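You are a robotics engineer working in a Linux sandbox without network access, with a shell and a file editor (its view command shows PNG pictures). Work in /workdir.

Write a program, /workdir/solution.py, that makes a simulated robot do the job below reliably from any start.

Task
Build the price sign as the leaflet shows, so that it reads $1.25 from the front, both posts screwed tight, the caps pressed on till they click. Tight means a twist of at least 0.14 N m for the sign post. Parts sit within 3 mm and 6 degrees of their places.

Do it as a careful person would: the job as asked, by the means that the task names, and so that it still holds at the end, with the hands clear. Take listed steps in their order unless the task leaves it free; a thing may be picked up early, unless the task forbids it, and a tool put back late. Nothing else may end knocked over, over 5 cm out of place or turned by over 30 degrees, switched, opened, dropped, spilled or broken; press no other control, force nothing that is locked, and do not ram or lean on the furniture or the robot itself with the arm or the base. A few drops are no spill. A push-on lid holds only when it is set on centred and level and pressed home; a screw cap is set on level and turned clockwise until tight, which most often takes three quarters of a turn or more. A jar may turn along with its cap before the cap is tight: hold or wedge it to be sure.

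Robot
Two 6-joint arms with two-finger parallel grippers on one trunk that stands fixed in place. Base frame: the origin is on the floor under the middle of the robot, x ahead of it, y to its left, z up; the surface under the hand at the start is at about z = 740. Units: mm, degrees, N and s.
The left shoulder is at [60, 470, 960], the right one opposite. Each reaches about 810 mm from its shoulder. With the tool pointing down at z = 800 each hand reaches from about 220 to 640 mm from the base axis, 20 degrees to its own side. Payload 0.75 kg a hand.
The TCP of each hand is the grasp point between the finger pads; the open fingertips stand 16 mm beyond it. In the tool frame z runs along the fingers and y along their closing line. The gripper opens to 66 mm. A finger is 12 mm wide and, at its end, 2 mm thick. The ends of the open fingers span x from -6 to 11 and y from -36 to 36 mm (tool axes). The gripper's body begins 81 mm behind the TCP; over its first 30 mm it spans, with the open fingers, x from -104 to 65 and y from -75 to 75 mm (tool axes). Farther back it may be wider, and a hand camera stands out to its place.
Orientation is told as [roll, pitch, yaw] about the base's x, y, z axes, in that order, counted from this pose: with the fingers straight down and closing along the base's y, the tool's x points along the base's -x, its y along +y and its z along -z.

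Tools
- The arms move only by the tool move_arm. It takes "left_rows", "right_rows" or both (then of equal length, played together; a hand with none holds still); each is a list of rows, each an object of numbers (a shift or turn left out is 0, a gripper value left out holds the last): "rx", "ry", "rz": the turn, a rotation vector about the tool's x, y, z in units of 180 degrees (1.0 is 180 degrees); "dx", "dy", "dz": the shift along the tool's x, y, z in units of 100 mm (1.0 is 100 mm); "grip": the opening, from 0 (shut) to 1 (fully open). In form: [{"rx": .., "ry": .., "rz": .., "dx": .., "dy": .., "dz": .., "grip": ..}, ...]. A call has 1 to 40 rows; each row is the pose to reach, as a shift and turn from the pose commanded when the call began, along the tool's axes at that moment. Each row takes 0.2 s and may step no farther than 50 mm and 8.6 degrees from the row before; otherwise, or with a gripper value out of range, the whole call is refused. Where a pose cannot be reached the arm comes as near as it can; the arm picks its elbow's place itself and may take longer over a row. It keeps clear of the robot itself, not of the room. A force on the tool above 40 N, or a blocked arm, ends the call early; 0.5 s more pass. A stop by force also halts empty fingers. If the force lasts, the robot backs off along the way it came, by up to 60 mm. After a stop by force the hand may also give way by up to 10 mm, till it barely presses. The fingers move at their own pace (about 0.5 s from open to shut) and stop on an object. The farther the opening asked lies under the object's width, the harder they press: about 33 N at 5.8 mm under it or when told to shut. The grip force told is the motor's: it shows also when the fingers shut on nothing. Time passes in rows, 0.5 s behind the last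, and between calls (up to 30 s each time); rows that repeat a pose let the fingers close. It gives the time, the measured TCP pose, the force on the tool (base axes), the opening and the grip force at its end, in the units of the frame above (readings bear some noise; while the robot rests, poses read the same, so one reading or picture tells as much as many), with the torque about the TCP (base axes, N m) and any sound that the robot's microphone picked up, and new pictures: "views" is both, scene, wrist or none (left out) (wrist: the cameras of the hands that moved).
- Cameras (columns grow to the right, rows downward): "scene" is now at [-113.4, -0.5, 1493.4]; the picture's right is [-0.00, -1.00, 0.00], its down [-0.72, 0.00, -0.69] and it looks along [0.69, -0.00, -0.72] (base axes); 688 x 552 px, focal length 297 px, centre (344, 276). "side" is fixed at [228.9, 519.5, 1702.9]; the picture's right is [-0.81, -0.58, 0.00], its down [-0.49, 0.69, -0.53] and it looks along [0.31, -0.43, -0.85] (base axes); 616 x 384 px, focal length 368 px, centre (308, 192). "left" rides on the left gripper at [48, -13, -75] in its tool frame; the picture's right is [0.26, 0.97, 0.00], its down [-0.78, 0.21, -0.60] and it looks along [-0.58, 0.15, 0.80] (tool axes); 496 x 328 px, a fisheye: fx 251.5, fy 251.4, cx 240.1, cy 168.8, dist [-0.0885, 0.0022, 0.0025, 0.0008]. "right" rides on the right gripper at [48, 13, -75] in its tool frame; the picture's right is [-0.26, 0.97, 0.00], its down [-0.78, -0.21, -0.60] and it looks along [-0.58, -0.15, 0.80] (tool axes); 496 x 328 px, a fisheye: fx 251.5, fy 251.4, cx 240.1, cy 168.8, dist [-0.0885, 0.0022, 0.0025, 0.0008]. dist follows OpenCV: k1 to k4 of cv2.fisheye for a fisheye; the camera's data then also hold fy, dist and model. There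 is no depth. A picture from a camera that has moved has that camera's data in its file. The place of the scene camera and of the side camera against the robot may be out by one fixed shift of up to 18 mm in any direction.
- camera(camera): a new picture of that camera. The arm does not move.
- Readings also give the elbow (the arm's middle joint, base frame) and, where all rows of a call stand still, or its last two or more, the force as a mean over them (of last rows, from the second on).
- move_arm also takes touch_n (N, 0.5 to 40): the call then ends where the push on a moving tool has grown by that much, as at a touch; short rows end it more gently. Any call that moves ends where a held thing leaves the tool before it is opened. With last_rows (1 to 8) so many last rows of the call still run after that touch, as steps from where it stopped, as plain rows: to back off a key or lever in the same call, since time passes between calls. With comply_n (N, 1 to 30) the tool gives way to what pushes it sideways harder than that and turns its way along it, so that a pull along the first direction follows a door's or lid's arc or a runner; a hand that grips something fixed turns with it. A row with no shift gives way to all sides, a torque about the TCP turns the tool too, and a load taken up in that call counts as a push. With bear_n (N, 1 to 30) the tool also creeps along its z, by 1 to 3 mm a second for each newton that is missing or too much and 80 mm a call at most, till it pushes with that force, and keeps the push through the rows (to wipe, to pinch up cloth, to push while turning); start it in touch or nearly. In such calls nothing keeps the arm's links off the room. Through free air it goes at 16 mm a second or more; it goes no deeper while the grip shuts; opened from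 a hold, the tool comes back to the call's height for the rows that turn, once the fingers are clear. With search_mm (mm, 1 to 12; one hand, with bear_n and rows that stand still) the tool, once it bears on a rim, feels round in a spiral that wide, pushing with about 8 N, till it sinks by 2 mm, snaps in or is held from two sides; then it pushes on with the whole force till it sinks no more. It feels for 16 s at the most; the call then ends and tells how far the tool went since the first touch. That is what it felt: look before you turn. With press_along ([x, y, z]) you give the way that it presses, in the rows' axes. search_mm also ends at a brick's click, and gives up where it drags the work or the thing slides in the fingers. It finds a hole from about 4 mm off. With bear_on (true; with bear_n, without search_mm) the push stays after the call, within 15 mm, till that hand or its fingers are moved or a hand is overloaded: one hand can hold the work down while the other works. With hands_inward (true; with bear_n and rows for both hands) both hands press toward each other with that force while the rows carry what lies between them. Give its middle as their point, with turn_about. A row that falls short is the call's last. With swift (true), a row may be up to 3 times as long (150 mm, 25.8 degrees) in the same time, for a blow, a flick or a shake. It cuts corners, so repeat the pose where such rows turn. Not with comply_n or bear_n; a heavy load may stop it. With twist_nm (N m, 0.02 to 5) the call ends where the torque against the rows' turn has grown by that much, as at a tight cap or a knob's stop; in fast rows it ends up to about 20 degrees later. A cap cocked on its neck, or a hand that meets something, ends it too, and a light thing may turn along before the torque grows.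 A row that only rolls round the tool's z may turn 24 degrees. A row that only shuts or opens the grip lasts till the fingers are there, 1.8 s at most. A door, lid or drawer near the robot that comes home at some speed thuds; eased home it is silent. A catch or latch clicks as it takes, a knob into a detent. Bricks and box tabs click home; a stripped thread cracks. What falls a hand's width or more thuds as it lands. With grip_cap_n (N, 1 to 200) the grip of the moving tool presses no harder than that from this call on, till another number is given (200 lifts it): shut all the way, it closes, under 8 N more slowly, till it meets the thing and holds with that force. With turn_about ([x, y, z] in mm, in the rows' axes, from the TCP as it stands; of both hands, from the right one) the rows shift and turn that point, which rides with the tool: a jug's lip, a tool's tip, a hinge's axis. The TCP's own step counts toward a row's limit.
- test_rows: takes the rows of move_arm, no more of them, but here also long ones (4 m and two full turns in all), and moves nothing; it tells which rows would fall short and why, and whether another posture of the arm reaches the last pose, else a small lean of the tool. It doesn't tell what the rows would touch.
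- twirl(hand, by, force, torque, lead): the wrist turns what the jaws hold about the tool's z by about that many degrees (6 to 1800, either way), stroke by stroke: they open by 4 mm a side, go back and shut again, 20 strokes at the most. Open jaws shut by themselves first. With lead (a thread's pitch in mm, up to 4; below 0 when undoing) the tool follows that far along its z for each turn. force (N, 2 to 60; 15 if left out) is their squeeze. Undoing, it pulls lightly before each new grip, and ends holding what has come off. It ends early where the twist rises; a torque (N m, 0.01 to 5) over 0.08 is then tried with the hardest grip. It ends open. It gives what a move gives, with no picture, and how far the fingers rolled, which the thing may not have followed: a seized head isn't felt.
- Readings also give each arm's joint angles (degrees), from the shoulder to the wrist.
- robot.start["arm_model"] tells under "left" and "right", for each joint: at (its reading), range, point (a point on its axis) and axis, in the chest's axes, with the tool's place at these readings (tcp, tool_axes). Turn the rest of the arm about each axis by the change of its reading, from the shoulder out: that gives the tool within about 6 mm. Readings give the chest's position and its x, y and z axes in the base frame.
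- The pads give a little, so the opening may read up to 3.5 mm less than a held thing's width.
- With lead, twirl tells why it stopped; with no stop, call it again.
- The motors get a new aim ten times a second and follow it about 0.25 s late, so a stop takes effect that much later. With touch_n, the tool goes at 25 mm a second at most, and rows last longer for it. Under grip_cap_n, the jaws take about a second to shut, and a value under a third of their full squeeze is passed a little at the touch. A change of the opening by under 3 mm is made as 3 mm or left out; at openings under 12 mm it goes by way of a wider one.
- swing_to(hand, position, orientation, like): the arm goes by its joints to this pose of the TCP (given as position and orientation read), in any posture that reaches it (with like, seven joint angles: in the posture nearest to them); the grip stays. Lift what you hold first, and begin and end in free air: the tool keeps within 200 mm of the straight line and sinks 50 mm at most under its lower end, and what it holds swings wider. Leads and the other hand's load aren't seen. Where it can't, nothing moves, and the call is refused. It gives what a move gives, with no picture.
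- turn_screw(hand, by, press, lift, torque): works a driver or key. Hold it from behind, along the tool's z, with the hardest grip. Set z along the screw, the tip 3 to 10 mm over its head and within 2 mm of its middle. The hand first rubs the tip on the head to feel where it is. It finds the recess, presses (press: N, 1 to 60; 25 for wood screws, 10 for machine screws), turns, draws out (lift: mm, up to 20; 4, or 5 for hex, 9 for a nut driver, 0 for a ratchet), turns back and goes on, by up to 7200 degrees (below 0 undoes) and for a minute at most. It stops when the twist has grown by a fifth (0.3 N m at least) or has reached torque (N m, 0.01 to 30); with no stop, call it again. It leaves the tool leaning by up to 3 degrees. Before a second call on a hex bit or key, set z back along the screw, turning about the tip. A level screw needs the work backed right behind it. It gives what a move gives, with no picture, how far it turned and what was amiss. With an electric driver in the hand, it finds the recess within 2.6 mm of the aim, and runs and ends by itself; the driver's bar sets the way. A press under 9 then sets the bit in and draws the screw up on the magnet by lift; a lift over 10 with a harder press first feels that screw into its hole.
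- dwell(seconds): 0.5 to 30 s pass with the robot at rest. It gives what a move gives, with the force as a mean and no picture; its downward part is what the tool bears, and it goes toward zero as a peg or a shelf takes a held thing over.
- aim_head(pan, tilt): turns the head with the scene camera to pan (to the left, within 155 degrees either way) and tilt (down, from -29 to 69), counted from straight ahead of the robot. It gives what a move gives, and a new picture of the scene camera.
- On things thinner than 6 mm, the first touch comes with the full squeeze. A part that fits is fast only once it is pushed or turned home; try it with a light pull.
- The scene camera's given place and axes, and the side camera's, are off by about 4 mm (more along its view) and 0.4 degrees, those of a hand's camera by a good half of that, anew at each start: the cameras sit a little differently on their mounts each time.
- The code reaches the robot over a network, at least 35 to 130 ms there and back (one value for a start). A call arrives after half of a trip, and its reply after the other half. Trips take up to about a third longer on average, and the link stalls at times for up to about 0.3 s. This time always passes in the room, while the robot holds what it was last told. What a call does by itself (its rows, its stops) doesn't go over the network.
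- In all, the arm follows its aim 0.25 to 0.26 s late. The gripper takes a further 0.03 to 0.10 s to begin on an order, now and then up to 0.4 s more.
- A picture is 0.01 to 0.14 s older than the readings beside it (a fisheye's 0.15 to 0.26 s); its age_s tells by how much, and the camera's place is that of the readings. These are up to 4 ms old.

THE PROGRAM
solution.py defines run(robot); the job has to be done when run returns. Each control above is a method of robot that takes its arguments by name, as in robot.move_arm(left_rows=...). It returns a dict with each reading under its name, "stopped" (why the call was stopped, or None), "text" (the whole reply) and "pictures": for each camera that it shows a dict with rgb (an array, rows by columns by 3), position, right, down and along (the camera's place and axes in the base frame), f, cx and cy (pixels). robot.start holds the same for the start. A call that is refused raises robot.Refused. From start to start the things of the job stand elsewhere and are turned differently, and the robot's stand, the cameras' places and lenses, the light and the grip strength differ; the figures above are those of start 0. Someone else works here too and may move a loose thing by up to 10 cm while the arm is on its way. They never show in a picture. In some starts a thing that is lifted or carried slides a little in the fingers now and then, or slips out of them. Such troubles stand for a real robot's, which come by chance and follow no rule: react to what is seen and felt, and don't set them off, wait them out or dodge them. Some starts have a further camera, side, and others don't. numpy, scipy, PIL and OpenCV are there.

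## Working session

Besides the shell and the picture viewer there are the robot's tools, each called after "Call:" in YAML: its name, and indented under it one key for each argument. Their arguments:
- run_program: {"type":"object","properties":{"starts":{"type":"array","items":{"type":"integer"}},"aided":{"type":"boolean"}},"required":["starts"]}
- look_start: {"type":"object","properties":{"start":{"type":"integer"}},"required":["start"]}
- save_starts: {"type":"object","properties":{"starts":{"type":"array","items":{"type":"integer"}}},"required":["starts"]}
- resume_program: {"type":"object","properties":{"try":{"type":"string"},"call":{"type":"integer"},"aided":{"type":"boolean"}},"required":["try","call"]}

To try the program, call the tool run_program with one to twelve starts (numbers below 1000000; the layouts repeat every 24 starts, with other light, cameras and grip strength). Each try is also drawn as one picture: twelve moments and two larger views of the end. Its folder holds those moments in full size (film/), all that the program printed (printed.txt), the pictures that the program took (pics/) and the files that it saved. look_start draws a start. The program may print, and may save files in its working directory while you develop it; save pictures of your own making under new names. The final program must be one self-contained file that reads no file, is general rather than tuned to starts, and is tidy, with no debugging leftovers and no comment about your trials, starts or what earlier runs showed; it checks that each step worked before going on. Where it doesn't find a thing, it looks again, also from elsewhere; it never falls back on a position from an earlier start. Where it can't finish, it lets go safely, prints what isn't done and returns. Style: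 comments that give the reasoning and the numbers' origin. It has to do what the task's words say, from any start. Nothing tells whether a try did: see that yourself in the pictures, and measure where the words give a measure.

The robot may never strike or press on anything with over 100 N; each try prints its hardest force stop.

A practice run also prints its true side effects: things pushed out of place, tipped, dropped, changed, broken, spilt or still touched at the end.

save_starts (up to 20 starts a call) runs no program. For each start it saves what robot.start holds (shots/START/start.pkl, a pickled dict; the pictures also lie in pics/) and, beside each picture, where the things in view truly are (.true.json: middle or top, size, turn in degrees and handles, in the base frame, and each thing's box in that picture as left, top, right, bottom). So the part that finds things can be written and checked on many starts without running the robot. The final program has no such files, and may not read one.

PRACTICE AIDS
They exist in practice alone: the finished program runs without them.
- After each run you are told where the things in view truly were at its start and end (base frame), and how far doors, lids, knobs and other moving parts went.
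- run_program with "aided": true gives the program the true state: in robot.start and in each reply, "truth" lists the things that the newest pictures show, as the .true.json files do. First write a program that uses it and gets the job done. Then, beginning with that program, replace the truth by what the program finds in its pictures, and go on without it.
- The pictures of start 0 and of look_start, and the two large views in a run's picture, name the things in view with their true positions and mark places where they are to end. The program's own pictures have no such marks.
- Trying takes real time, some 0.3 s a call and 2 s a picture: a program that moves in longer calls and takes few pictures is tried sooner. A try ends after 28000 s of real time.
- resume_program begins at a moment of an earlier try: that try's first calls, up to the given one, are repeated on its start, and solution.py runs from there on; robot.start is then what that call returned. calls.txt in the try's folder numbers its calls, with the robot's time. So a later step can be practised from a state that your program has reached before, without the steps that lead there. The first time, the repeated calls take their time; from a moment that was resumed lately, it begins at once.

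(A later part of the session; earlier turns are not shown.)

```bash
cd /workdir && cat src/k_site.py src/n_job.py src/g_arm.py
```

```text
# ---------------------------------------------------------------------------
# Bringing the base to where both arms can work on it. It is too wide for the fingers,
# so it is slid over the table by its studs.
# ---------------------------------------------------------------------------

# The left arm must stand upright over both studs, and the right one must face the slots.
SITE = (355.0, 118.0, -28.0)
STUDS = np.array([(-STUD_X, STUD_Y), (STUD_X, STUD_Y)])
BASE_HALF = np.array([132.0, 47.5])
FRICTION_RADIUS = 131.0  # the base rubs on its corners; this decides how it swings behind a stud
SLIDING_FORCE = 9.0
REGRIP_COST, CLEARING_COST = 200.0, 700.0  # in mm of sliding


def on_base(states, points):
    """Where points of the base lie for each of its states (x, y, yaw)."""
    c, s = np.cos(np.radians(states[:, 2:3])), np.sin(np.radians(states[:, 2:3]))
    x, y = np.asarray(points, float).T
    return np.stack([states[:, 0:1] + c * x - s * y, states[:, 1:2] + s * x + c * y], -1)


def from_base(states, points):
    """For each state of the base, how far each point lies from it."""
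    c, s = np.cos(np.radians(states[:, 2:3])), np.sin(np.radians(states[:, 2:3]))
    x, y = points[:, 0] - states[:, 0:1], points[:, 1] - states[:, 1:2]
    return np.hypot(np.maximum(np.abs(c * x + s * y) - BASE_HALF[0], 0),
                    np.maximum(np.abs(c * y - s * x) - BASE_HALF[1], 0))


BASE_CORNERS = BASE_HALF * [(1, 1), (1, -1), (-1, -1), (-1, 1)]


def site_reserve(states):
    """By how many mm a state of the base is within what the later steps need."""
    left = 578 - length(on_base(states, STUDS) - SHOULDER["left"][:2]).max(1)
    wrists = on_base(states, [(x, STUD_Y - 141) for x in SLOT_X[::4]])  # the right one's, pitched by 45 degrees
    right = 548 - length(wrists - SHOULDER["right"][:2]).max(1)  # the screwing draws the base up to 18 mm away
    deck = on_base(states, BASE_CORNERS)[..., 0].min(1) - 200
    return np.min([left, right, deck, 2 * (20 - np.abs(wrap(states[:, 2] - SITE[2])))], 0)


def slides():
    """Short pulls at either stud: the stud, the pull's length, and, in the base's frame,
    the base's step (x, y, yaw) and the force that it takes (x, y)."""
    found = []
    for stud, reach, angle in itertools.product((0, 1), (24.0, 9.0), np.radians(COMPASS)):
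        across = np.array([-STUDS[stud, 1], STUDS[stud, 0]])
        pull = reach * np.array([np.cos(angle), np.sin(angle)])
        # Dry friction: the base turns by the pull's moment over the friction radius squared.
        force = np.linalg.solve(np.eye(2) + np.outer(across, across) / FRICTION_RADIUS ** 2, pull)
        yaw = np.degrees(across @ force / FRICTION_RADIUS ** 2)
        found.append((stud, reach, *(STUDS[stud] + pull - rot_z(yaw)[:2, :2] @ STUDS[stud]), yaw,
                      *(SLIDING_FORCE * force / np.hypot(length(force), across @ force / FRICTION_RADIUS))))
    return np.array(found)


SLIDES = slides()


def plan_slide(start, fixed, loose, barred):
    """A* over the base's states. loose lists (points, berth, is tall) of things that can be cleared away;
    no stud can be taken near the points in barred. Gives the states, the slides between them,
    and the indices of the things in the way."""
    steps, first = SLIDES, np.array([start])
    berths = [min(berth, from_base(first, points).min() - 2) for points, berth, _ in loose]
    wall = min(12, from_base(first, fixed).min() - 2)
    deck = min(205, on_base(first, BASE_CORNERS)[..., 0].min() - 2)
    site = on_base(np.array([SITE]), STUDS)
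    nodes = np.zeros((1000000, 9))  # x, y, yaw, stud, things hit (bits), cost, parent, is a goal, last slide
    nodes[0], count = (*start, -1, 0, 0, -1, 0, 0), 1
    cheapest = np.full((100, 100, 72, 2), np.inf)  # for cells of 10 mm and 5 degrees
    waiting, guesses = np.array([0]), np.zeros(1)
    while len(waiting) and count < len(nodes) - 300 * len(steps):
        order = np.argsort(guesses)
        now = min(300, np.sum(guesses <= guesses[order[0]] + 25))
        batch, waiting, guesses = waiting[order[:now]], waiting[order[now:]], guesses[order[now:]]
        if nodes[batch, 7].any():
            way = [nodes[batch[nodes[batch, 7] > 0][0]]]
            while way[0][6] >= 0:
                way.insert(0, nodes[int(way[0][6])])
            way = np.array(way)
            return way[:, :3], steps[way[1:, 8].astype(int)], [i for i in range(len(loose)) if int(way[-1, 4]) >> i & 1]
        old, step = np.repeat(nodes[batch], len(steps), 0), np.tile(steps, (len(batch), 1))
        new = np.c_[on_base(nodes[batch], steps[:, 2:4]).reshape(-1, 2), old[:, 2] + step[:, 4], step[:, 0], old[:, 4:6],
                    np.repeat(batch, len(steps)), 0 * old[:, 0], np.tile(np.arange(len(steps)), len(batch))]
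        held = np.where(step[:, :1] == 0, *on_base(new, STUDS).swapaxes(0, 1))
        reach = np.min([length(held - SHOULDER[hand][:2]) for hand in HANDS], 0)
        # The fingers have to be set anew for another stud, and also where the force takes another line.
        change = 1 - np.abs(np.sum(unit(step[:, 5:]) * unit(steps[old[:, 8].astype(int), 5:]), 1))
        new[:, 5] += (step[:, 1] * (1 + np.maximum(reach - 570, 0) / 60) + 2
                      + REGRIP_COST * np.where(old[:, 3] == step[:, 0], 0.6 * np.sqrt(np.abs(change)), 1))
        cells = np.ravel_multi_index(np.round(new[:, :4] / (10, 10, 5, 1)).astype(int).T, cheapest.shape, "wrap")
        corners = on_base(new, BASE_CORNERS)[..., 0]
        keep = ((new[:, 5] < cheapest.flat[cells] - 10) & (reach < 700) & (held[:, 0] > 245) & (corners.min(1) > deck)
                & (corners.max(1) < 740))
        for point in barred:
            keep &= (old[:, 3] == step[:, 0]) | (length(held - point) > 60)
        keep[keep] = from_base(new[keep], fixed).min(1) > wall
        new, held, cells = new[keep], held[keep], cells[keep]
        studs, goal, hit = on_base(new, STUDS), site_reserve(new) > 8, new[:, 4].astype(int)
        for i, (points, berth, tall) in enumerate(loose):
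            near = from_base(new, points).min(1) < np.where(goal, berth + 6, berths[i])
            if tall:  # in the way of the hand as well
                near |= np.where(goal, length(studs - points.mean(0)).min(1), length(held - points.mean(0))) < 80
            new[:, 5] += CLEARING_COST * (near & (hit >> i & 1 == 0))
            hit |= near.astype(int) << i
        new[:, 4], new[:, 7] = hit, goal
        order = np.argsort(new[:, 5])
        order = order[np.unique(cells[order], return_index=True)[1]]
        order = order[new[order, 5] < cheapest.flat[cells[order]] - 10]
        cheapest.flat[cells[order]] = new[order, 5]
        new, fresh = new[order], count + np.arange(len(order))
        nodes[fresh], count = new, count + len(order)
        # A degree of turn takes about 4 mm of pull.
        ahead = np.maximum(1.3 * (length(studs[order] - site).max(1) - 25), 4.5 * (np.abs(wrap(new[:, 2] - SITE[2])) - 15))
        waiting, guesses = np.r_[waiting, fresh], np.r_[guesses, new[:, 5] + np.maximum(ahead, 0)]
    raise Stuck("the base has no way to its working place")


def thinned(points, cell=14.0):
    return points[np.unique(np.round(points / cell), axis=0, return_index=True)[1]]


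class Siting(Handling):
    def place_base(self, base):
        barred, swept = [], footprint(base)
        for _ in range(30):
            loose = [body for body in self.bodies if body.parent is None and body.kind in GRIPS]
            if any(body.lost for body in (base, *loose)):
                raise Stuck("something is no longer where it was")
            things = [(thinned(footprint(body)), 24 if body.kind == "post" else 14, body.kind == "post") for body in loose]
            start = state_of(base.pose)
            if site_reserve(start[None])[0] > 0:
                return
            fixed = thinned(np.vstack([footprint(body) for body in self.all("rack", "stand")]), 25)
            studs = on_base(start[None], STUDS)[0]
            if barred and all(length(stud - barred).min() < 36 for stud in studs):
                # Neither stud can be got at, and only the posts are tall enough to be the reason.
                barred = []
                self.clear_away(min(self.all("post"), key=lambda post: length(studs - post.pose[:2, 3]).min()), swept)
                continue
            states, steps, hit = plan_slide(start, fixed, things, barred)
            swept = thinned(on_base(states, base.shape.skin[:, :2]).reshape(-1, 2))
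            if hit:
                self.clear_away(min((loose[i] for i in hit), key=lambda body: body.kind != "post"), swept)
            elif not self.pull(base, states, steps):
                barred.append(studs[int(steps[0, 0])])
        raise Stuck("the base does not come to its working place")

    def clear_away(self, part, swept):
        self.relocate(part, swept, (380, 400) if part.kind in ROUND else (300, -20))

    def stud_grip(self, base, places, steps):
        """The (number of steps, arm, grip) that gets the base farthest."""
        options = []
        for arm, yaw, pitch in itertools.product(self.arms.values(), range(0, 360, 15), (0, 20, 35, 48)):
            grip = Grip((*STUDS[int(steps[0, 0])], 25.5 + pitch / 40), yaw, pitch, 9 + pitch / 30, 7.6, 24, pitch / 20)
            # Pulled along the pads rather than across them, the stud creeps by up to 13 % of the way.
            along = np.abs(steps[:, 5:] @ rot_z(yaw)[:2, 0]) / SLIDING_FORCE
            creep = np.cumsum(steps[:, 1] * 0.13 * np.maximum(along - 0.35, 0.03) / 0.55)
            path = [arm.aim(places[0] @ grip.place, 1)]
            for place in places[1:1 + np.sum(creep < 4)]:
                q = arm.aim(place @ grip.place, 1)
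                if min(reserve(q), reserve(path[0])) < 4 or np.abs(q - path[-1]).max() > 45:
                    break
                path.append(q)
            if len(path) > 1:
                score = len(path) - grip.cost / 3 - creep[len(path) - 2] / 3 - abs(path[0][5]) / 300
                options.append((score, path, arm, grip))
        best = (-99.0, 0, None, None)
        for score, path, arm, grip in sorted(options, key=lambda option: -option[0]):
            if score > best[0] and self.ease_of_taking(arm, base, base.pose, grip) is not None:
                obstacles = self.obstacles(arm, [base], other_arm=False)
                free = np.argmax([self.room(arm, q, obstacles, 12, 8) < 10 for q in path[1:]] + [True])
                if free and score + 1 + free - len(path) > best[0]:
                    best = (score + 1 + free - len(path), free, arm, grip)
        return best[1:]

    def pull(self, base, states, steps):
        """Slides the base through as many of the states as one grip on a stud allows."""
        other = (steps[:, 0] != steps[0, 0]) | (np.abs(states[1:, 2] - states[0, 2]) > 75)
        steps = steps[:np.argmax(np.r_[other, True])]
        places = [standing(*state) for state in states[:len(steps) + 1]]
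        count, arm, grip = self.stud_grip(base, places, steps)
        if arm is None:
            return False
        self.make_room(arm, [joints(arm.hand, place @ grip.place) for place in places[:count + 1]])
        self.close_in(arm, base, grip)
        self.clasp(arm, grip, "stud")
        seat, now = inverse(base.pose) @ arm.pose, base.pose @ inverse(places[0])
        effort, stopped = 1.0, None
        for i in list(range(count)) + [count - 1]:
            goal = now @ places[i + 1] @ seat
            q, force = arm.aim(goal), places[i][:3, :2] @ steps[i, 5:]
            stopped = q is None or self.follow(arm, [q], 70, push=effort * force, free=False)
            if stopped:
                break
            # The force is only known roughly: go by how far the hand is left behind.
            strain = give(arm.hand, q, force) / np.sqrt(SOFTNESS)
            effort = np.clip(effort + 0.7 * ((q - arm.q) / np.sqrt(SOFTNESS)) @ strain / (strain @ strain), 0.3, 1.8)
        self.relax(arm)
        self.grip(arm, grip.opening)
        self.lay(base, standing(*state_of(arm.pose @ inverse(seat))), 8.0, 6.0)
        self.back_off(arm, 70)
        self.grip(arm, FULL_OPENING)
        self.confirm(base, arm)
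        return True


# ---------------------------------------------------------------------------
# The job: the steps in the leaflet's order, each tried again after a mishap.
# ---------------------------------------------------------------------------

KIT = ("rack", "stand", "base", "tile rail", "grooved rail", "cap", "cap", "post", "post")
TRIES = 6


class Job(Building):
    @property
    def mishaps(self):
        return Stuck, self.robot.Refused, np.linalg.LinAlgError

    def steps(self):
        yield "finding the parts", self.survey
        yield "bringing the base within reach", lambda: self.place_base(self.base)
        for side, x in (("right", STUD_X), ("left", -STUD_X)):
            yield "screwing on the %s post" % side, functools.partial(self.mount_post, x)
        for side, x in (("right", STUD_X), ("left", -STUD_X)):
            yield "tightening the %s post" % side, functools.partial(self.tighten, x)
        yield "the tile rail", functools.partial(self.hang_rail, "tile rail")
        yield "bringing the grooved rail within reach", functools.partial(self.gather_rail, "grooved rail")
        for sign, x in zip(PRICE, SLOT_X):
            yield "the tile '%s'" % sign, functools.partial(self.slot_tile, sign, x)
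        yield "the grooved rail", functools.partial(self.hang_rail, "grooved rail")
        for side, x in (("right", STUD_X), ("left", -STUD_X)):
            yield "the %s cap" % side, functools.partial(self.press_cap, x)
        yield "the header card", self.slot_header
        yield "setting the header upright", self.right_header
        yield "the foot card", self.slot_foot_card
        yield "a last look at the header", self.right_header

    def survey(self):
        if self.base is None:
            for arm in self.arms.values():
                self.swing(arm, REST[arm.hand])
                self.calibrate_camera(arm)
            self.call("aim_head", pan=0, tilt=48)
            for kind in KIT:
                self.expect(kind)
            self.base = self.all("base")[0]
        self.find(24)
        lost = sorted({body.kind for body in self.bodies if body.lost})
        if lost:
            raise Stuck("not found: " + ", ".join(lost))
        self.tiles = self.read_tiles(self.all("rack")[0])

    def get_clear(self):
        """After a mishap: notes what has slipped out, and takes both hands away from what they were at."""
        for arm in self.arms.values():
            if arm.held is not None and not self.holds(arm):
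                part, arm.held = arm.held, None
                self.belief.attach(part, None)
                part.lost = True
            if arm.held is not None:
                self.lift(arm)
            elif self.room(arm, arm.q, self.obstacles(arm, other_arm=False), 15) < 15:
                self.back_off(arm, 60)

    def attempt(self, name, step):
        """Does a step, after a mishap again from a new look at everything. Tells whether it is done."""
        for tries in range(TRIES):
            try:
                if tries:
                    self.get_clear()
                    self.look(*self.arms.values())
                if self.base is not None:
                    self.views = self.views if tries else []
                    self.find(14 if tries else 5)
                step()
                return True
            except self.mishaps as trouble:
                print("%s: %s" % (name, trouble))
        return False

    def finish(self):
        """Sets what is still held down on a free spot of the table and takes the hands clear."""
        for arm, _ in itertools.product(self.arms.values(), range(3)):
            try:
                self.get_clear()
                if arm.held is not None:
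                    self.relocate(arm.held, footprint(self.base), PARKING[False])
                self.withdraw(arm)
            except self.mishaps as trouble:
                print("clearing the %s hand: %s" % (arm.hand, trouble))

    def work(self):
        steps = list(self.steps())
        try:
            while steps and self.attempt(*steps[0]):
                steps.pop(0)
        finally:
            self.finish()
            print("Not done: " + ", ".join(name for name, _ in steps) if steps else "The sign is built and reads " + PRICE)


def run(robot):
    Job(robot).work()
# ---------------------------------------------------------------------------
# The arms: where they truly are, and how to bring them somewhere.
# ---------------------------------------------------------------------------

# How far an arm is off its readings, from fitting pictures in many postures: joint offsets, their
# change with the angle (sine, cosine), the gears' play, the arm's foot, and the tool's seat.
PLAY = np.array([0.04, 0.04, 0.04, 0.22, 0.08, 0.26])
ARM_SIGMAS = np.r_[0.7, 0.7, 0.8, 1.5, 1.4, 1.6, np.full(12, 0.2), PLAY, sigmas(4.5, 0.2), sigmas(0.5, 0.2)]
# A moving joint trails its command by this many degrees (friction).
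FRICTION = np.array([0.13, 0.80, 0.40, 0.10, 0.20, 0.16])
# Degrees that each joint gives for a N m, from pulling at a heavy thing.
SOFTNESS = np.array([0.8, 0.25, 0.27, 2.0, 1.3, 6.0])
# The joints' ranges, less a reserve; the elbow and the wrist are kept off their straight postures.
LOWEST = np.array([-150.0, -95.0, 26.0, -168.0, 18.0, -168.0])
HIGHEST = np.array([150.0, 67.0, 168.0, 168.0, 120.0, 168.0])


class Stuck(Exception):
    """A step did not work; the caller looks again and retries."""


def sag(hand, q):
    """What the command must differ from q to bear the arm's weight; fitted to moves in free air."""
    J = jacobian(hand, q)
    down = -forward(hand, q)[2, :3]
    levers = down @ (J[:3] + np.radians(np.cross(J[3:].T, -110 * UP)).T) * 57.3  # of the hand's middle, mm
    return np.array([0, -0.004, -0.0015, -0.012, -0.007, 0]) * levers + (0, 0.77, 0, 0, 0, 0)


def give(hand, q, force):
    """What the command must differ from q for the tool to push with a force (base axes)."""
    return SOFTNESS * ((force @ forward(hand, q)[:3, :3]) @ jacobian(hand, q)[:3]) * 0.0573


class Arm:
    def __init__(self, hand):
        self.hand = hand
        self.errors = np.zeros(len(ARM_SIGMAS))
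        self.q = self.command = self.opening = self.slots = self.camera = None
        self.lags = np.array([-FRICTION, FRICTION])  # the command's lead going down and up, learnt as it moves
        self.held = self.hold = None  # the part in the fingers and the grip on it

    def friction(self):
        return (self.lags[1] - self.lags[0]) / 2

    def leading(self, q, lead=0.0):
        """The command that holds a posture with so many degrees of friction or strain taken up."""
        return forward(self.hand, q + sag(self.hand, q) + self.lags.mean(0) + lead)

    def bent(self, q):
        e, a = self.errors, np.radians(q)
        return q + e[:6] + e[6:12] * np.sin(a) + e[12:18] * np.cos(a) + e[18:24]

    def pose_at(self, q):
        foot = pose(SHOULDER[self.hand])
        return (foot @ nudge(self.errors[24:30]) @ inverse(foot) @ forward(self.hand, self.bent(q))
                @ nudge(self.errors[30:]))

    def refresh(self):
        self.pose = self.pose_at(self.q)

    def slope(self, size):
        J, a = jacobian(self.hand, self.bent(self.q)), np.radians(self.q)
        rows = np.zeros((6, size))
        rows[:, self.slots] = np.c_[J, J * np.sin(a), J * np.cos(a), J,
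                                    transfer(shifted(self.pose, -SHOULDER[self.hand])), np.eye(6)]
        return rows

    def correct(self, step):
        self.errors = self.errors + step
        self.refresh()

    def aim(self, T, rounds=2):
        """The joint readings at which the tool is truly at T, or None if that is out of reach."""
        read = T
        for _ in range(rounds):
            q = joints(self.hand, read)
            if q is None:
                return None
            read = read @ inverse(self.pose_at(q)) @ T
        return joints(self.hand, read)

    def solids(self, q=None, opening=None, tool=None):
        q = self.q if q is None else q
        upper, fore, _ = links(self.hand, q)
        tool, opening = self.pose_at(q) if tool is None else tool, self.opening if opening is None else opening
        return hand_solids(self.hand, tool, opening) + [(FOREARM_SOLID, fore), (UPPER_ARM_SOLID, upper)]


def reserve(q):
    """Degrees left to the nearest joint limit; below 0 if the posture is not to be used."""
    return -99.0 if q is None else float(np.minimum(q - LOWEST, HIGHEST - q).min())


def row_of(start, T):
    return dict(zip(("dx", "dy", "dz", "rx", "ry", "rz"), (gap(start, T) / sigmas(100.0, 180.0)).tolist()))


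class Rig:
    """The robot's controls, with the arms' state kept up to date."""

    def __init__(self, robot):
        self.robot, self.belief, self.clicks = robot, Belief(), 0
        self.arms = {hand: Arm(hand) for hand in HANDS}
        self.left, self.right = self.arms.values()
        for arm in self.arms.values():
            self.belief.add(arm, ARM_SIGMAS)
            arm.camera = self.belief.add(Body("camera", MOUNT[arm.hand], arm), sigmas((1.6, 1.3, 2.8), 0.25))
        self.read(robot.start)

    def other(self, arm):
        return self.arms[OTHER[arm.hand]]

    def read(self, reply):
        self.reply = reply
        heard = [line for line in reply.get("text", "").split("\n") if line.startswith("heard")]
        self.clicks += any("snap" in line or "click" in line for line in heard)
        for arm in self.arms.values():
            q = joints(arm.hand, read_pose(reply, arm.hand))
            told = np.delete(reply[arm.hand + "_joint angles"], 2)
            if q is None or np.abs(q - told).max() > 3:
                q = told
            if arm.q is not None:
                # A joint that has moved may have crossed its play.
                kept = np.exp(-np.maximum(np.abs(q - arm.q) - 0.1, 0) / 1.0)
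                slots = slice(arm.slots.start + 18, arm.slots.start + 24)
                self.belief.rewrite(slots, np.eye(len(self.belief.spread))[slots] * kept[:, None],
                                    PLAY * np.sqrt(1 - kept ** 2))
                arm.errors[18:24] *= kept
                # What the model of the errors leaves out grows with the way that the joints go.
                index = arm.slots.start + np.arange(6)
                self.belief.spread[index, index] += 0.012 ** 2 * np.minimum(np.abs(q - arm.q), 60)
            arm.q, arm.opening = q, reply[arm.hand + "_grip_width"]
            arm.refresh()
        return reply

    def call(self, name, **arguments):
        return self.read(getattr(self.robot, name)(**arguments))

    def swing(self, arm, q):
        """A move by the joints through free air; after it the commanded pose is known."""
        arm.command = T = arm.leading(q)
        self.call("swing_to", hand=arm.hand, position=T[:3, 3].tolist(), like=np.insert(q, 2, 0).tolist(),
                  orientation=Rotation.from_matrix(T[:3, :3] @ DOWN).as_euler("xyz", degrees=True).tolist())

    def play(self, arm, commands, opening=None, **options):
        """Sends commanded poses as rows. Gives why the call stopped, or None."""
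        for first in range(0, len(commands), 40):
            part = commands[first:first + 40]
            rows = [row_of(arm.command, T) for T in part]
            if opening is not None:
                rows[0]["grip"] = float(np.clip(opening / FULL_OPENING, 0, 1))
            reply = self.call("move_arm", **{arm.hand + "_rows": rows}, **options)
            arm.command = part[-1]
            if reply["stopped"]:
                self.anchor(arm)
                return reply["stopped"]
        return None

    def anchor(self, arm):
        """After a stop the commanded pose is only roughly the measured one; a swing on the spot fixes it."""
        measured = read_pose(self.reply, arm.hand)
        try:
            self.swing(arm, arm.q)
        except self.robot.Refused:
            arm.command = measured

    def follow(self, arm, path, speed, opening=None, push=None, free=True, **options):
        """Goes along joint postures at about speed mm/s, easing in and out. The command leads each joint
        by its sag and by its friction in the direction it moves, so that the arm arrives where asked.
        push is a force that the tool is to exert on the way; only free moves teach about the friction."""
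        if any(q is None for q in path):
            raise Stuck("a move is out of the %s arm's reach" % arm.hand)
        hand, path = arm.hand, np.array([arm.q, *path])
        poses = [forward(hand, q) for q in path]
        steps = np.array([gap(A, B) for A, B in zip(poses, poses[1:])])
        # In rows of 0.2 s; a degree counts as 5 mm, which keeps the turns within the rows' limit.
        rows = np.r_[0, np.cumsum(np.maximum(length(steps[:, :3]), 5 * length(steps[:, 3:])) + 1e-6)] / (0.2 * speed)
        count = int(np.ceil(rows[-1] + min(rows[-1], 2.0)))
        ease = np.minimum(np.arange(count) + 1, np.arange(count, 0, -1)).clip(max=3)
        way = np.array([np.interp(np.cumsum(ease) / ease.sum() * rows[-1], rows, column) for column in path.T]).T
        stops = [(arm.q, np.zeros(6))]
        for q in way:
            at, heading = stops[-1]
            # Starting a joint scatters it by 0.12 degrees, so for less it is left alone.
            moves = (np.abs(q - at) > 0.12) | (np.sign(q - at) * heading > 0)
            stops.append((np.where(moves, q, at), np.where(moves, np.sign(q - at), heading)))
        headings = np.array([heading for _, heading in stops])
        # Most of the friction is taken up before a joint sets out, since a long row is aimed less exactly.
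        waiting, commands = 0.7 * headings[np.abs(headings).argmax(0), range(6)], []
        for at, heading in stops:
            strain = np.zeros(6) if push is None else give(hand, at, push)
            lead = np.where(heading != 0, heading, waiting + (waiting == 0) * np.clip(strain / FRICTION, -1, 1))
            commands.append(arm.leading(at, lead * arm.friction() + strain))
        stopped = self.play(arm, in_steps(arm.command, commands), opening, **options)
        miss = (at - arm.q) * np.abs(heading)
        if free and not stopped and np.abs(miss).max() < 2.0:
            # Half of a miss is the scatter of single moves; a quarter holds for the other direction too.
            arm.lags = arm.lags + miss * np.where([heading < 0, heading > 0], 0.5, 0.25)
            friction = np.clip(arm.friction(), 0.5 * FRICTION, 2 * FRICTION)
            arm.lags = np.clip(arm.lags.mean(0), -2.5, 2.5) + np.outer((-1, 1), friction)
        return stopped

    def line(self, arm, goal, start=None, step=12.0):
        """Postures along the straight way to a true tool pose, or None if one is out of reach."""
        start = arm.pose if start is None else start
        way = gap(start, goal)
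        count = int(max(length(way[:3]), 3 * length(way[3:])) / step) + 1
        path = [arm.aim(between(start, goal, (i + 1) / count)) for i in range(count)]
        return None if any(reserve(q) < -6 for q in path) else path

    def slide(self, arm, goal, speed=60.0, opening=None, **options):
        path = self.line(arm, goal)
        if path is None:
            raise Stuck("a straight move is out of reach")
        return self.follow(arm, path, speed, opening, **options)

    def relax(self, arm):
        """Takes the strain off the arm, so that it does not spring when it lets go."""
        self.play(arm, in_steps(arm.command, [arm.leading(arm.q)]))

    def grip(self, arm, opening, **options):
        return self.play(arm, [arm.command] * 2, opening, **options)


def in_steps(start, commands):
    """The same commands, with rows put in between where a step would come near a row's 50 mm or 8.6 degrees."""
    rows = []
    for T in commands:
        way = gap(start, T)
        count = int(max(length(way[:3]) / 48, length(way[3:]) / 8.3)) + 1
        rows += [between(start, T, (i + 1) / count) for i in range(count)]
        start = T
    return rows
```

```bash
cd /workdir && cat src/l_fitting.py src/d_hand.py
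```

```text
# ---------------------------------------------------------------------------
# Fitting a held part into its seat, watched by both hands' cameras.
# ---------------------------------------------------------------------------

class Seat:
    """A part's place on the thing that carries it. It begins to enter so many mm above that place,
    with the points of its underside that lie at these x."""

    def __init__(self, parent, point, entry, ends=(0.0,)):
        self.parent, self.place, self.entry, self.ends = parent, pose(point), entry, ends

    def pose(self, height=0.0):
        return self.parent.pose @ self.place @ pose(UP * height)

    def miss(self, part):
        return gap(self.pose(), part.pose)

    def heights(self, part):
        return carry(inverse(self.pose()) @ part.pose, [(x, 0, 0) for x in self.ends])[:, 2]

    def spin_like(self, place):
        self.place = self.place @ pose(R=rot_z(30 * round(yaw_of(inverse(self.pose()) @ place) / 30)))


# Where a watching hand has the thing that it watches, in its tool's frame: ahead of the open fingers.
WATCHED_AT = ((25, 0, 80), (15, 0, 115), (0, 0, 160), (0, 0, 210), (-25, 0, 75))
# The aims (x, y, yaw) of one try after the other. The holes have 0.7 mm of play, and the pictures may be as far out.
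DITHER = ((0, 0, 0), (0, 0, 0), (0.6, 0, 0), (-0.6, 0, 0), (0, 0.6, 0), (0, -0.6, 0), (0, 0, 0.3), (0, 0, -0.3),
          (1.2, 0, 0), (-1.2, 0, 0))

HOVER = 7.0  # mm over a rim from which a part is lined up; a move may miss by half of that
NUDGES = 3


class Fitting(Siting):
    def watch(self, worker, tools, point):
        """Stations the free hand where its camera sees a point across the working hand's line of sight."""
        arm = self.other(worker)
        postures = [q for q in (worker.aim(T, 1) for T in tools) if q is not None]
        busy = [solid for q in postures for solid in worker.solids(q, FULL_OPENING)]
        sight = unit((point - (tools[0] @ worker.camera.place)[:3, 3]) * (1, 1, 0))
        screens = busy + [(body.shape, body.pose) for body in self.bodies if body is not worker.held]
        stations = [arm.q] + [arm.aim(pose(point, tool_axes(yaw, pitch)) @ pose(np.negative(at)), 1)
                              for yaw in range(0, 360, 15) for pitch in (20, 35, 50, 62) for at in WATCHED_AT]

        def worth(q):
            camera = arm.pose_at(q) @ arm.camera.place
            ray = point - camera[:3, 3]
            if unit(ray) @ camera[:3, 2] < 0.8:
                return 0.0
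            # It should look down a little, to see the rims of holes; staying put saves a move.
            return ((0.15 + abs(np.cross(sight, unit(ray * (1, 1, 0)))[2])) * ramp(-unit(ray)[2], -0.2, 0.4) / length(ray)
                    * (1.1 if q is arm.q else 1))

        obstacles, blocked = self.obstacles(arm, other_arm=False), 0
        for q in sorted((q for q in stations if reserve(q) > 3), key=worth, reverse=True):
            eye = (arm.pose_at(q) @ arm.camera.place)[:3, 3]
            near = point + 16 * unit(eye - point)
            if (self.room(arm, q, obstacles, 25) < 25 or clearance(arm.solids(q), busy, 30) < 30
                    or any(shape.hides(carry(inverse(T), eye), carry(inverse(T), [near]), 2)[0] for shape, T in screens)):
                continue
            if q is arm.q:
                return
            # If the working arm bars the way to one station after another, it is passed more closely.
            path = blocked < 8 and self.route(arm, q, blocked < 3)
            if path:
                if self.follow(arm, path, 200 if blocked < 3 else 100, FULL_OPENING):
                    raise Stuck("the %s arm was stopped on its way" % arm.hand)
                return
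            blocked += 1
        self.make_room(worker, postures)

    def bring(self, arm, seat, watched=(0, 0, 0), lean=pose()):
        """Carries the held part to just above its seat; watched is the point of it that the other hand looks at."""
        def goal(height):
            return self.tool_for(arm, seat.pose(seat.entry) @ lean @ pose(UP * height))

        def room(height):
            q = arm.aim(goal(height))
            return -99.0 if reserve(q) < -5 else self.room(arm, q, obstacles, 16) - height / 50

        # A long move may end 10 mm off, so it ends where the part has most room: for a tile, over its neighbour.
        obstacles = self.obstacles(arm, other_arm=False)
        height = max((14, 22, 40, 60, 78), key=room)
        self.travel(arm, goal(height), onward=height)
        self.watch(arm, [goal(10), goal(-min(seat.entry, 15) * (lean[2, 2] > 0.99))], carry(seat.pose(seat.entry), watched))
        self.check_seat(arm, seat)
        if height > 22:  # it has to pass close by its neighbours
            self.steer(arm, goal(height - 4), 2.0, 1.5)
        self.slide(arm, goal(HOVER), 50)
        if length(gap(arm.pose, goal(HOVER))[:3]) > 12:
            raise Stuck("the %s ran into something" % arm.held.kind)

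    def check_seat(self, arm, seat, jolted=True):
        self.check_hold(arm, self.other(arm), jolted=jolted)
        if seat.parent.missing:
            raise Stuck("the %s is not where it was" % seat.parent.kind)

    def enter(self, arm, seat, rim, depth, lean=pose()):
        """Lowers the held part past the rim that is so high above its place, to so many mm below that.
        The arm is so soft that a miss presses with a few newtons only."""
        part = arm.held
        for aside in DITHER:
            def mouth():
                return seat.pose(rim) @ standing(*aside, z=0)

            def goal(height, shift=(0, 0, 0)):
                return self.tool_for(arm, mouth() @ standing(*shift, z=height) @ lean)

            for looks in range(3):
                self.check_seat(arm, seat, jolted=looks == 0)
                if self.steer(arm, goal(HOVER), 3.0, 1.0, 1):
                    break
            self.slide(arm, goal(HOVER / 2), 30)
            self.slide(arm, goal(-depth), 20, free=False)
            for nudges in range(NUDGES + 1):
                self.check_seat(arm, seat)
                miss = gap(mouth(), part.pose @ inverse(lean))
                if seat.heights(part).max() < rim - depth / 2 and length(miss[:2]) < 3.5:
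                    return
                if nudges == NUDGES or length(miss[:3]) > 5:
                    break
                if part.kind.endswith("tile") and miss[2] < -0.6:
                    miss[1] = 0  # its low corner is in: a push against the slot's wall would only jam it
                # Moves scatter by about a millimetre. But slid over the rim, on past the mouth, the part drops in
                # as it passes; a newton aside overcomes the rubbing of a newton or two downward.
                way = -unit(miss[:2])
                beyond = (*(way - miss[:2] / 2), -1.5 * miss[5])
                path = [arm.aim(goal(height, beyond)) for height in (miss[2] - 2, -depth)]
                if any(q is None for q in path):
                    break
                self.follow(arm, path, 12, push=mouth()[:3, :2] @ way - UP, free=False)
            self.slide(arm, goal(HOVER), 40, free=False)
        raise Stuck("the %s does not go in" % part.kind)

    def leave(self, arm, seat, opening, back):
        part = arm.held
        self.relax(arm)
        self.let_go(arm, opening)
        self.rest_in(part, seat)
        self.back_off(arm, back)

    def rest_in(self, part, seat):
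        """The part has been let go in its seat, where it may have stuck on the way down."""
        self.belief.put(part, seat.parent, seat.place, sigmas((0.6, 0.6, 3.0), (1.5, 1.5, 0 if part.kind in ROUND else 1.0)))
        self.belief.loosen(self.base, on_table(self.base, 0.3, 0.15))

    def is_home(self, part, seat):
        """Looks whether a part is all the way down in its seat, whose walls then keep it within the 3 mm and
        6 degrees that are allowed."""
        self.confirm(part, *self.arms.values())
        miss, heights = seat.miss(part), seat.heights(part)
        return length(miss[:2]) < 5 and -5 < heights.min() and heights.max() < 2.0 and length(miss[3:5]) < 8

    def press(self, arm, force):
        """Pushes straight down where the hand is, harder and harder. Tells whether something clicked."""
        clicks = self.clicks
        for newtons in np.arange(6, force + 1, 5):
            stopped = self.follow(arm, [arm.q], 50, push=-newtons * UP, free=False) or self.play(arm, [arm.command] * 2)
            if stopped or self.clicks > clicks:
                break
        self.relax(arm)
        return self.clicks > clicks

    def press_on(self, part, x, force):
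        """Presses on a part's top with the fingertips; on a dome they stand apart, so as not to slide off."""
        top, gape = part.shape.high[2], 8 * (part.kind == "cap")
        pokes = [Grip((x, 0, top), yaw, pitch, FINGERTIP, 0, gape, pitch / 15) for yaw in COMPASS for pitch in (0, 15, 30)]
        options = [(self.ease_of_taking(arm, part, part.pose, poke), arm, poke)
                   for arm in self.arms.values() for poke in pokes]
        options = [(ease - poke.cost, arm, poke) for ease, arm, poke in options if ease is not None]
        if not options:
            raise Stuck("no hand can press on the %s" % part.kind)
        _, arm, poke = max(options, key=lambda option: option[0])

        def goal(back):
            return part.pose @ poke.place @ pose((0, 0, -back))

        self.approach(arm, goal, (35, 20), 30)
        self.confirm(part, arm)
        self.slide(arm, goal(5), 50, gape)
        self.steer(arm, goal(3), 1.0, 1.0, 3)
        self.slide(arm, goal(-1), 25, free=False)
        clicked = self.press(arm, force)
        self.belief.loosen(part, np.diag(sigmas((0.3, 0.3, 3.0), (1.0, 1.0, 0.0)) ** 2))
        self.back_off(arm, 35)
        self.grip(arm, FULL_OPENING)
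        self.watch(arm, [arm.pose], carry(part.pose, (x, 0, top / 2)))
        return clicked

    def settle(self, part, seat):
        """Makes sure that a part has gone all the way down, pressing on its higher end if it has not."""
        forces = [6, 12]
        while not self.is_home(part, seat):
            if not forces:
                raise Stuck("the %s does not sit in its place" % part.kind)
            self.press_on(part, 0.7 * seat.ends[seat.heights(part).argmax()], forces.pop(0))
        self.fix_in(part, seat)

    def fix_in(self, part, seat):
        tilts = (0.3, 0.1, 0.2) if part.kind.endswith("rail") else (1.5, 0.5, 0.5)  # flat things can lean in their slots
        self.belief.pin(part, seat.place, sigmas((0.4, 0.4, 0.2), tilts))


# ---------------------------------------------------------------------------
# The gripper. A finger's points are (x, distance from its pad, z) in the tool's frame,
# triangulated from the hand cameras' pictures at several openings.
# ---------------------------------------------------------------------------

MOUNT = {"left": pose((48.0, -13.0, -75.0), rot_z(75.15) @ rot_x(-36.64)),
         "right": pose((48.0, 13.0, -75.0), rot_z(104.85) @ rot_x(-36.64))}
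FULL_OPENING = 66.0
# Straight stretches of a finger's outline: from, to, outward direction.
FINGER_LINES = (((9.22, 3.52, 13.99), (17.89, 21.85, -28.78), (0.5, 0.7, 0.5)),
                ((9.57, 0.11, 16.99), (-0.41, 0.0, 16.71), (0.0, -1.0, 0.5)),
                ((-0.95, 0.0, 17.12), (-13.9, 3.59, -18.5), (-0.5, -1.0, 0.0)),
                ((-15.59, 4.06, -23.38), (-24.9, 6.68, -49.33), (-0.5, -1.0, 0.0)))
FINGER_BLADE = ((9.6, 0, 17), (-0.6, 0, 17), (9, 2.3, 17), (-0.6, 2.3, 17), (20, 26, -38), (-20, 26, -38),
                (21, 4, -40), (-33, 8, -72), (21, 6, -72), (21, 27, -72), (-33, 27, -72))
FINGER_KNUCKLE = [(20 + 9.5 * np.cos(a), y, -51 + 9.5 * np.sin(a)) for a in np.arange(10) * np.pi / 5 for y in (5, 26)]


def finger_shape(side):
    shape, mirror = Shape(), np.array([1.0, side, 1.0])
    for a, b, out in FINGER_LINES:
        to_eye = unit(MOUNT["left"][:3, 3] * (1, 0, 1) - a)
        shape.line(a * mirror, b * mirror, (0.3 * unit(out) + to_eye) * mirror, (0.3 * unit(out) - to_eye) * mirror,
                   DARK)
    return shape


FINGER_OUTLINE = {side: finger_shape(side) for side in (-1, 1)}
FINGER_SOLID = {side: Shape().solid(np.array(FINGER_BLADE) * (1, side, 1), 8).solid(
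    np.array(FINGER_KNUCKLE) * (1, side, 1), 12) for side in (-1, 1)}
# Behind the fingers: their bar, the motor, the bracket that stands out, and the wrist.
PALM_SOLID = (Shape().block((-25, 22), (-75, 75), (-111, -80), 12).block((-40, 20), (-20, 20), (-140, -85), 20)
              .block((-107, -40), (-26, 26), (-133, -92), 14).block((-32, 32), (-32, 32), (-228, -140), 20))
LENS_SOLID = Shape().block((-17, 17), (-17, 17), (-20, 8), 12)
UPPER_ARM_SOLID = Shape().block((-35, 35), (-45, 45), (-30, 330), 30).block((0, 90), (-50, 50), (265, 335), 30)
FOREARM_SOLID = Shape().block((-28, 28), (-36, 36), (0, FOREARM + 20), 20)


def finger_solids(tool, opening):
    return [(FINGER_SOLID[side], tool @ pose((0, side * opening / 2, 0))) for side in (-1, 1)]


def hand_solids(hand, tool, opening):
    return finger_solids(tool, opening) + [(PALM_SOLID, tool), (LENS_SOLID, tool @ pose(MOUNT[hand][:3, 3]))]


def mask_fingers(view, mount, opening):
    """Takes the camera's own fingers, with a margin of about 3 pixels, out of the usable picture."""
    rows, columns = np.mgrid[0:view.height:2, 0:view.width:2]
    far = view.rays(np.c_[columns.ravel(), rows.ravel()] + 0.5) * 500
    hidden = np.zeros(len(far), bool)
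    for shape, place in finger_solids(inverse(mount), opening):
        back = inverse(place)
        hidden |= shape.hides(back[:3, 3], carry(back, far), 0.3)
    hidden = cv2.dilate(hidden.reshape(rows.shape).astype(np.uint8), np.ones((3, 3), np.uint8))
    view.usable &= np.kron(hidden, np.ones((2, 2), np.uint8))[:view.height, :view.width] == 0
```

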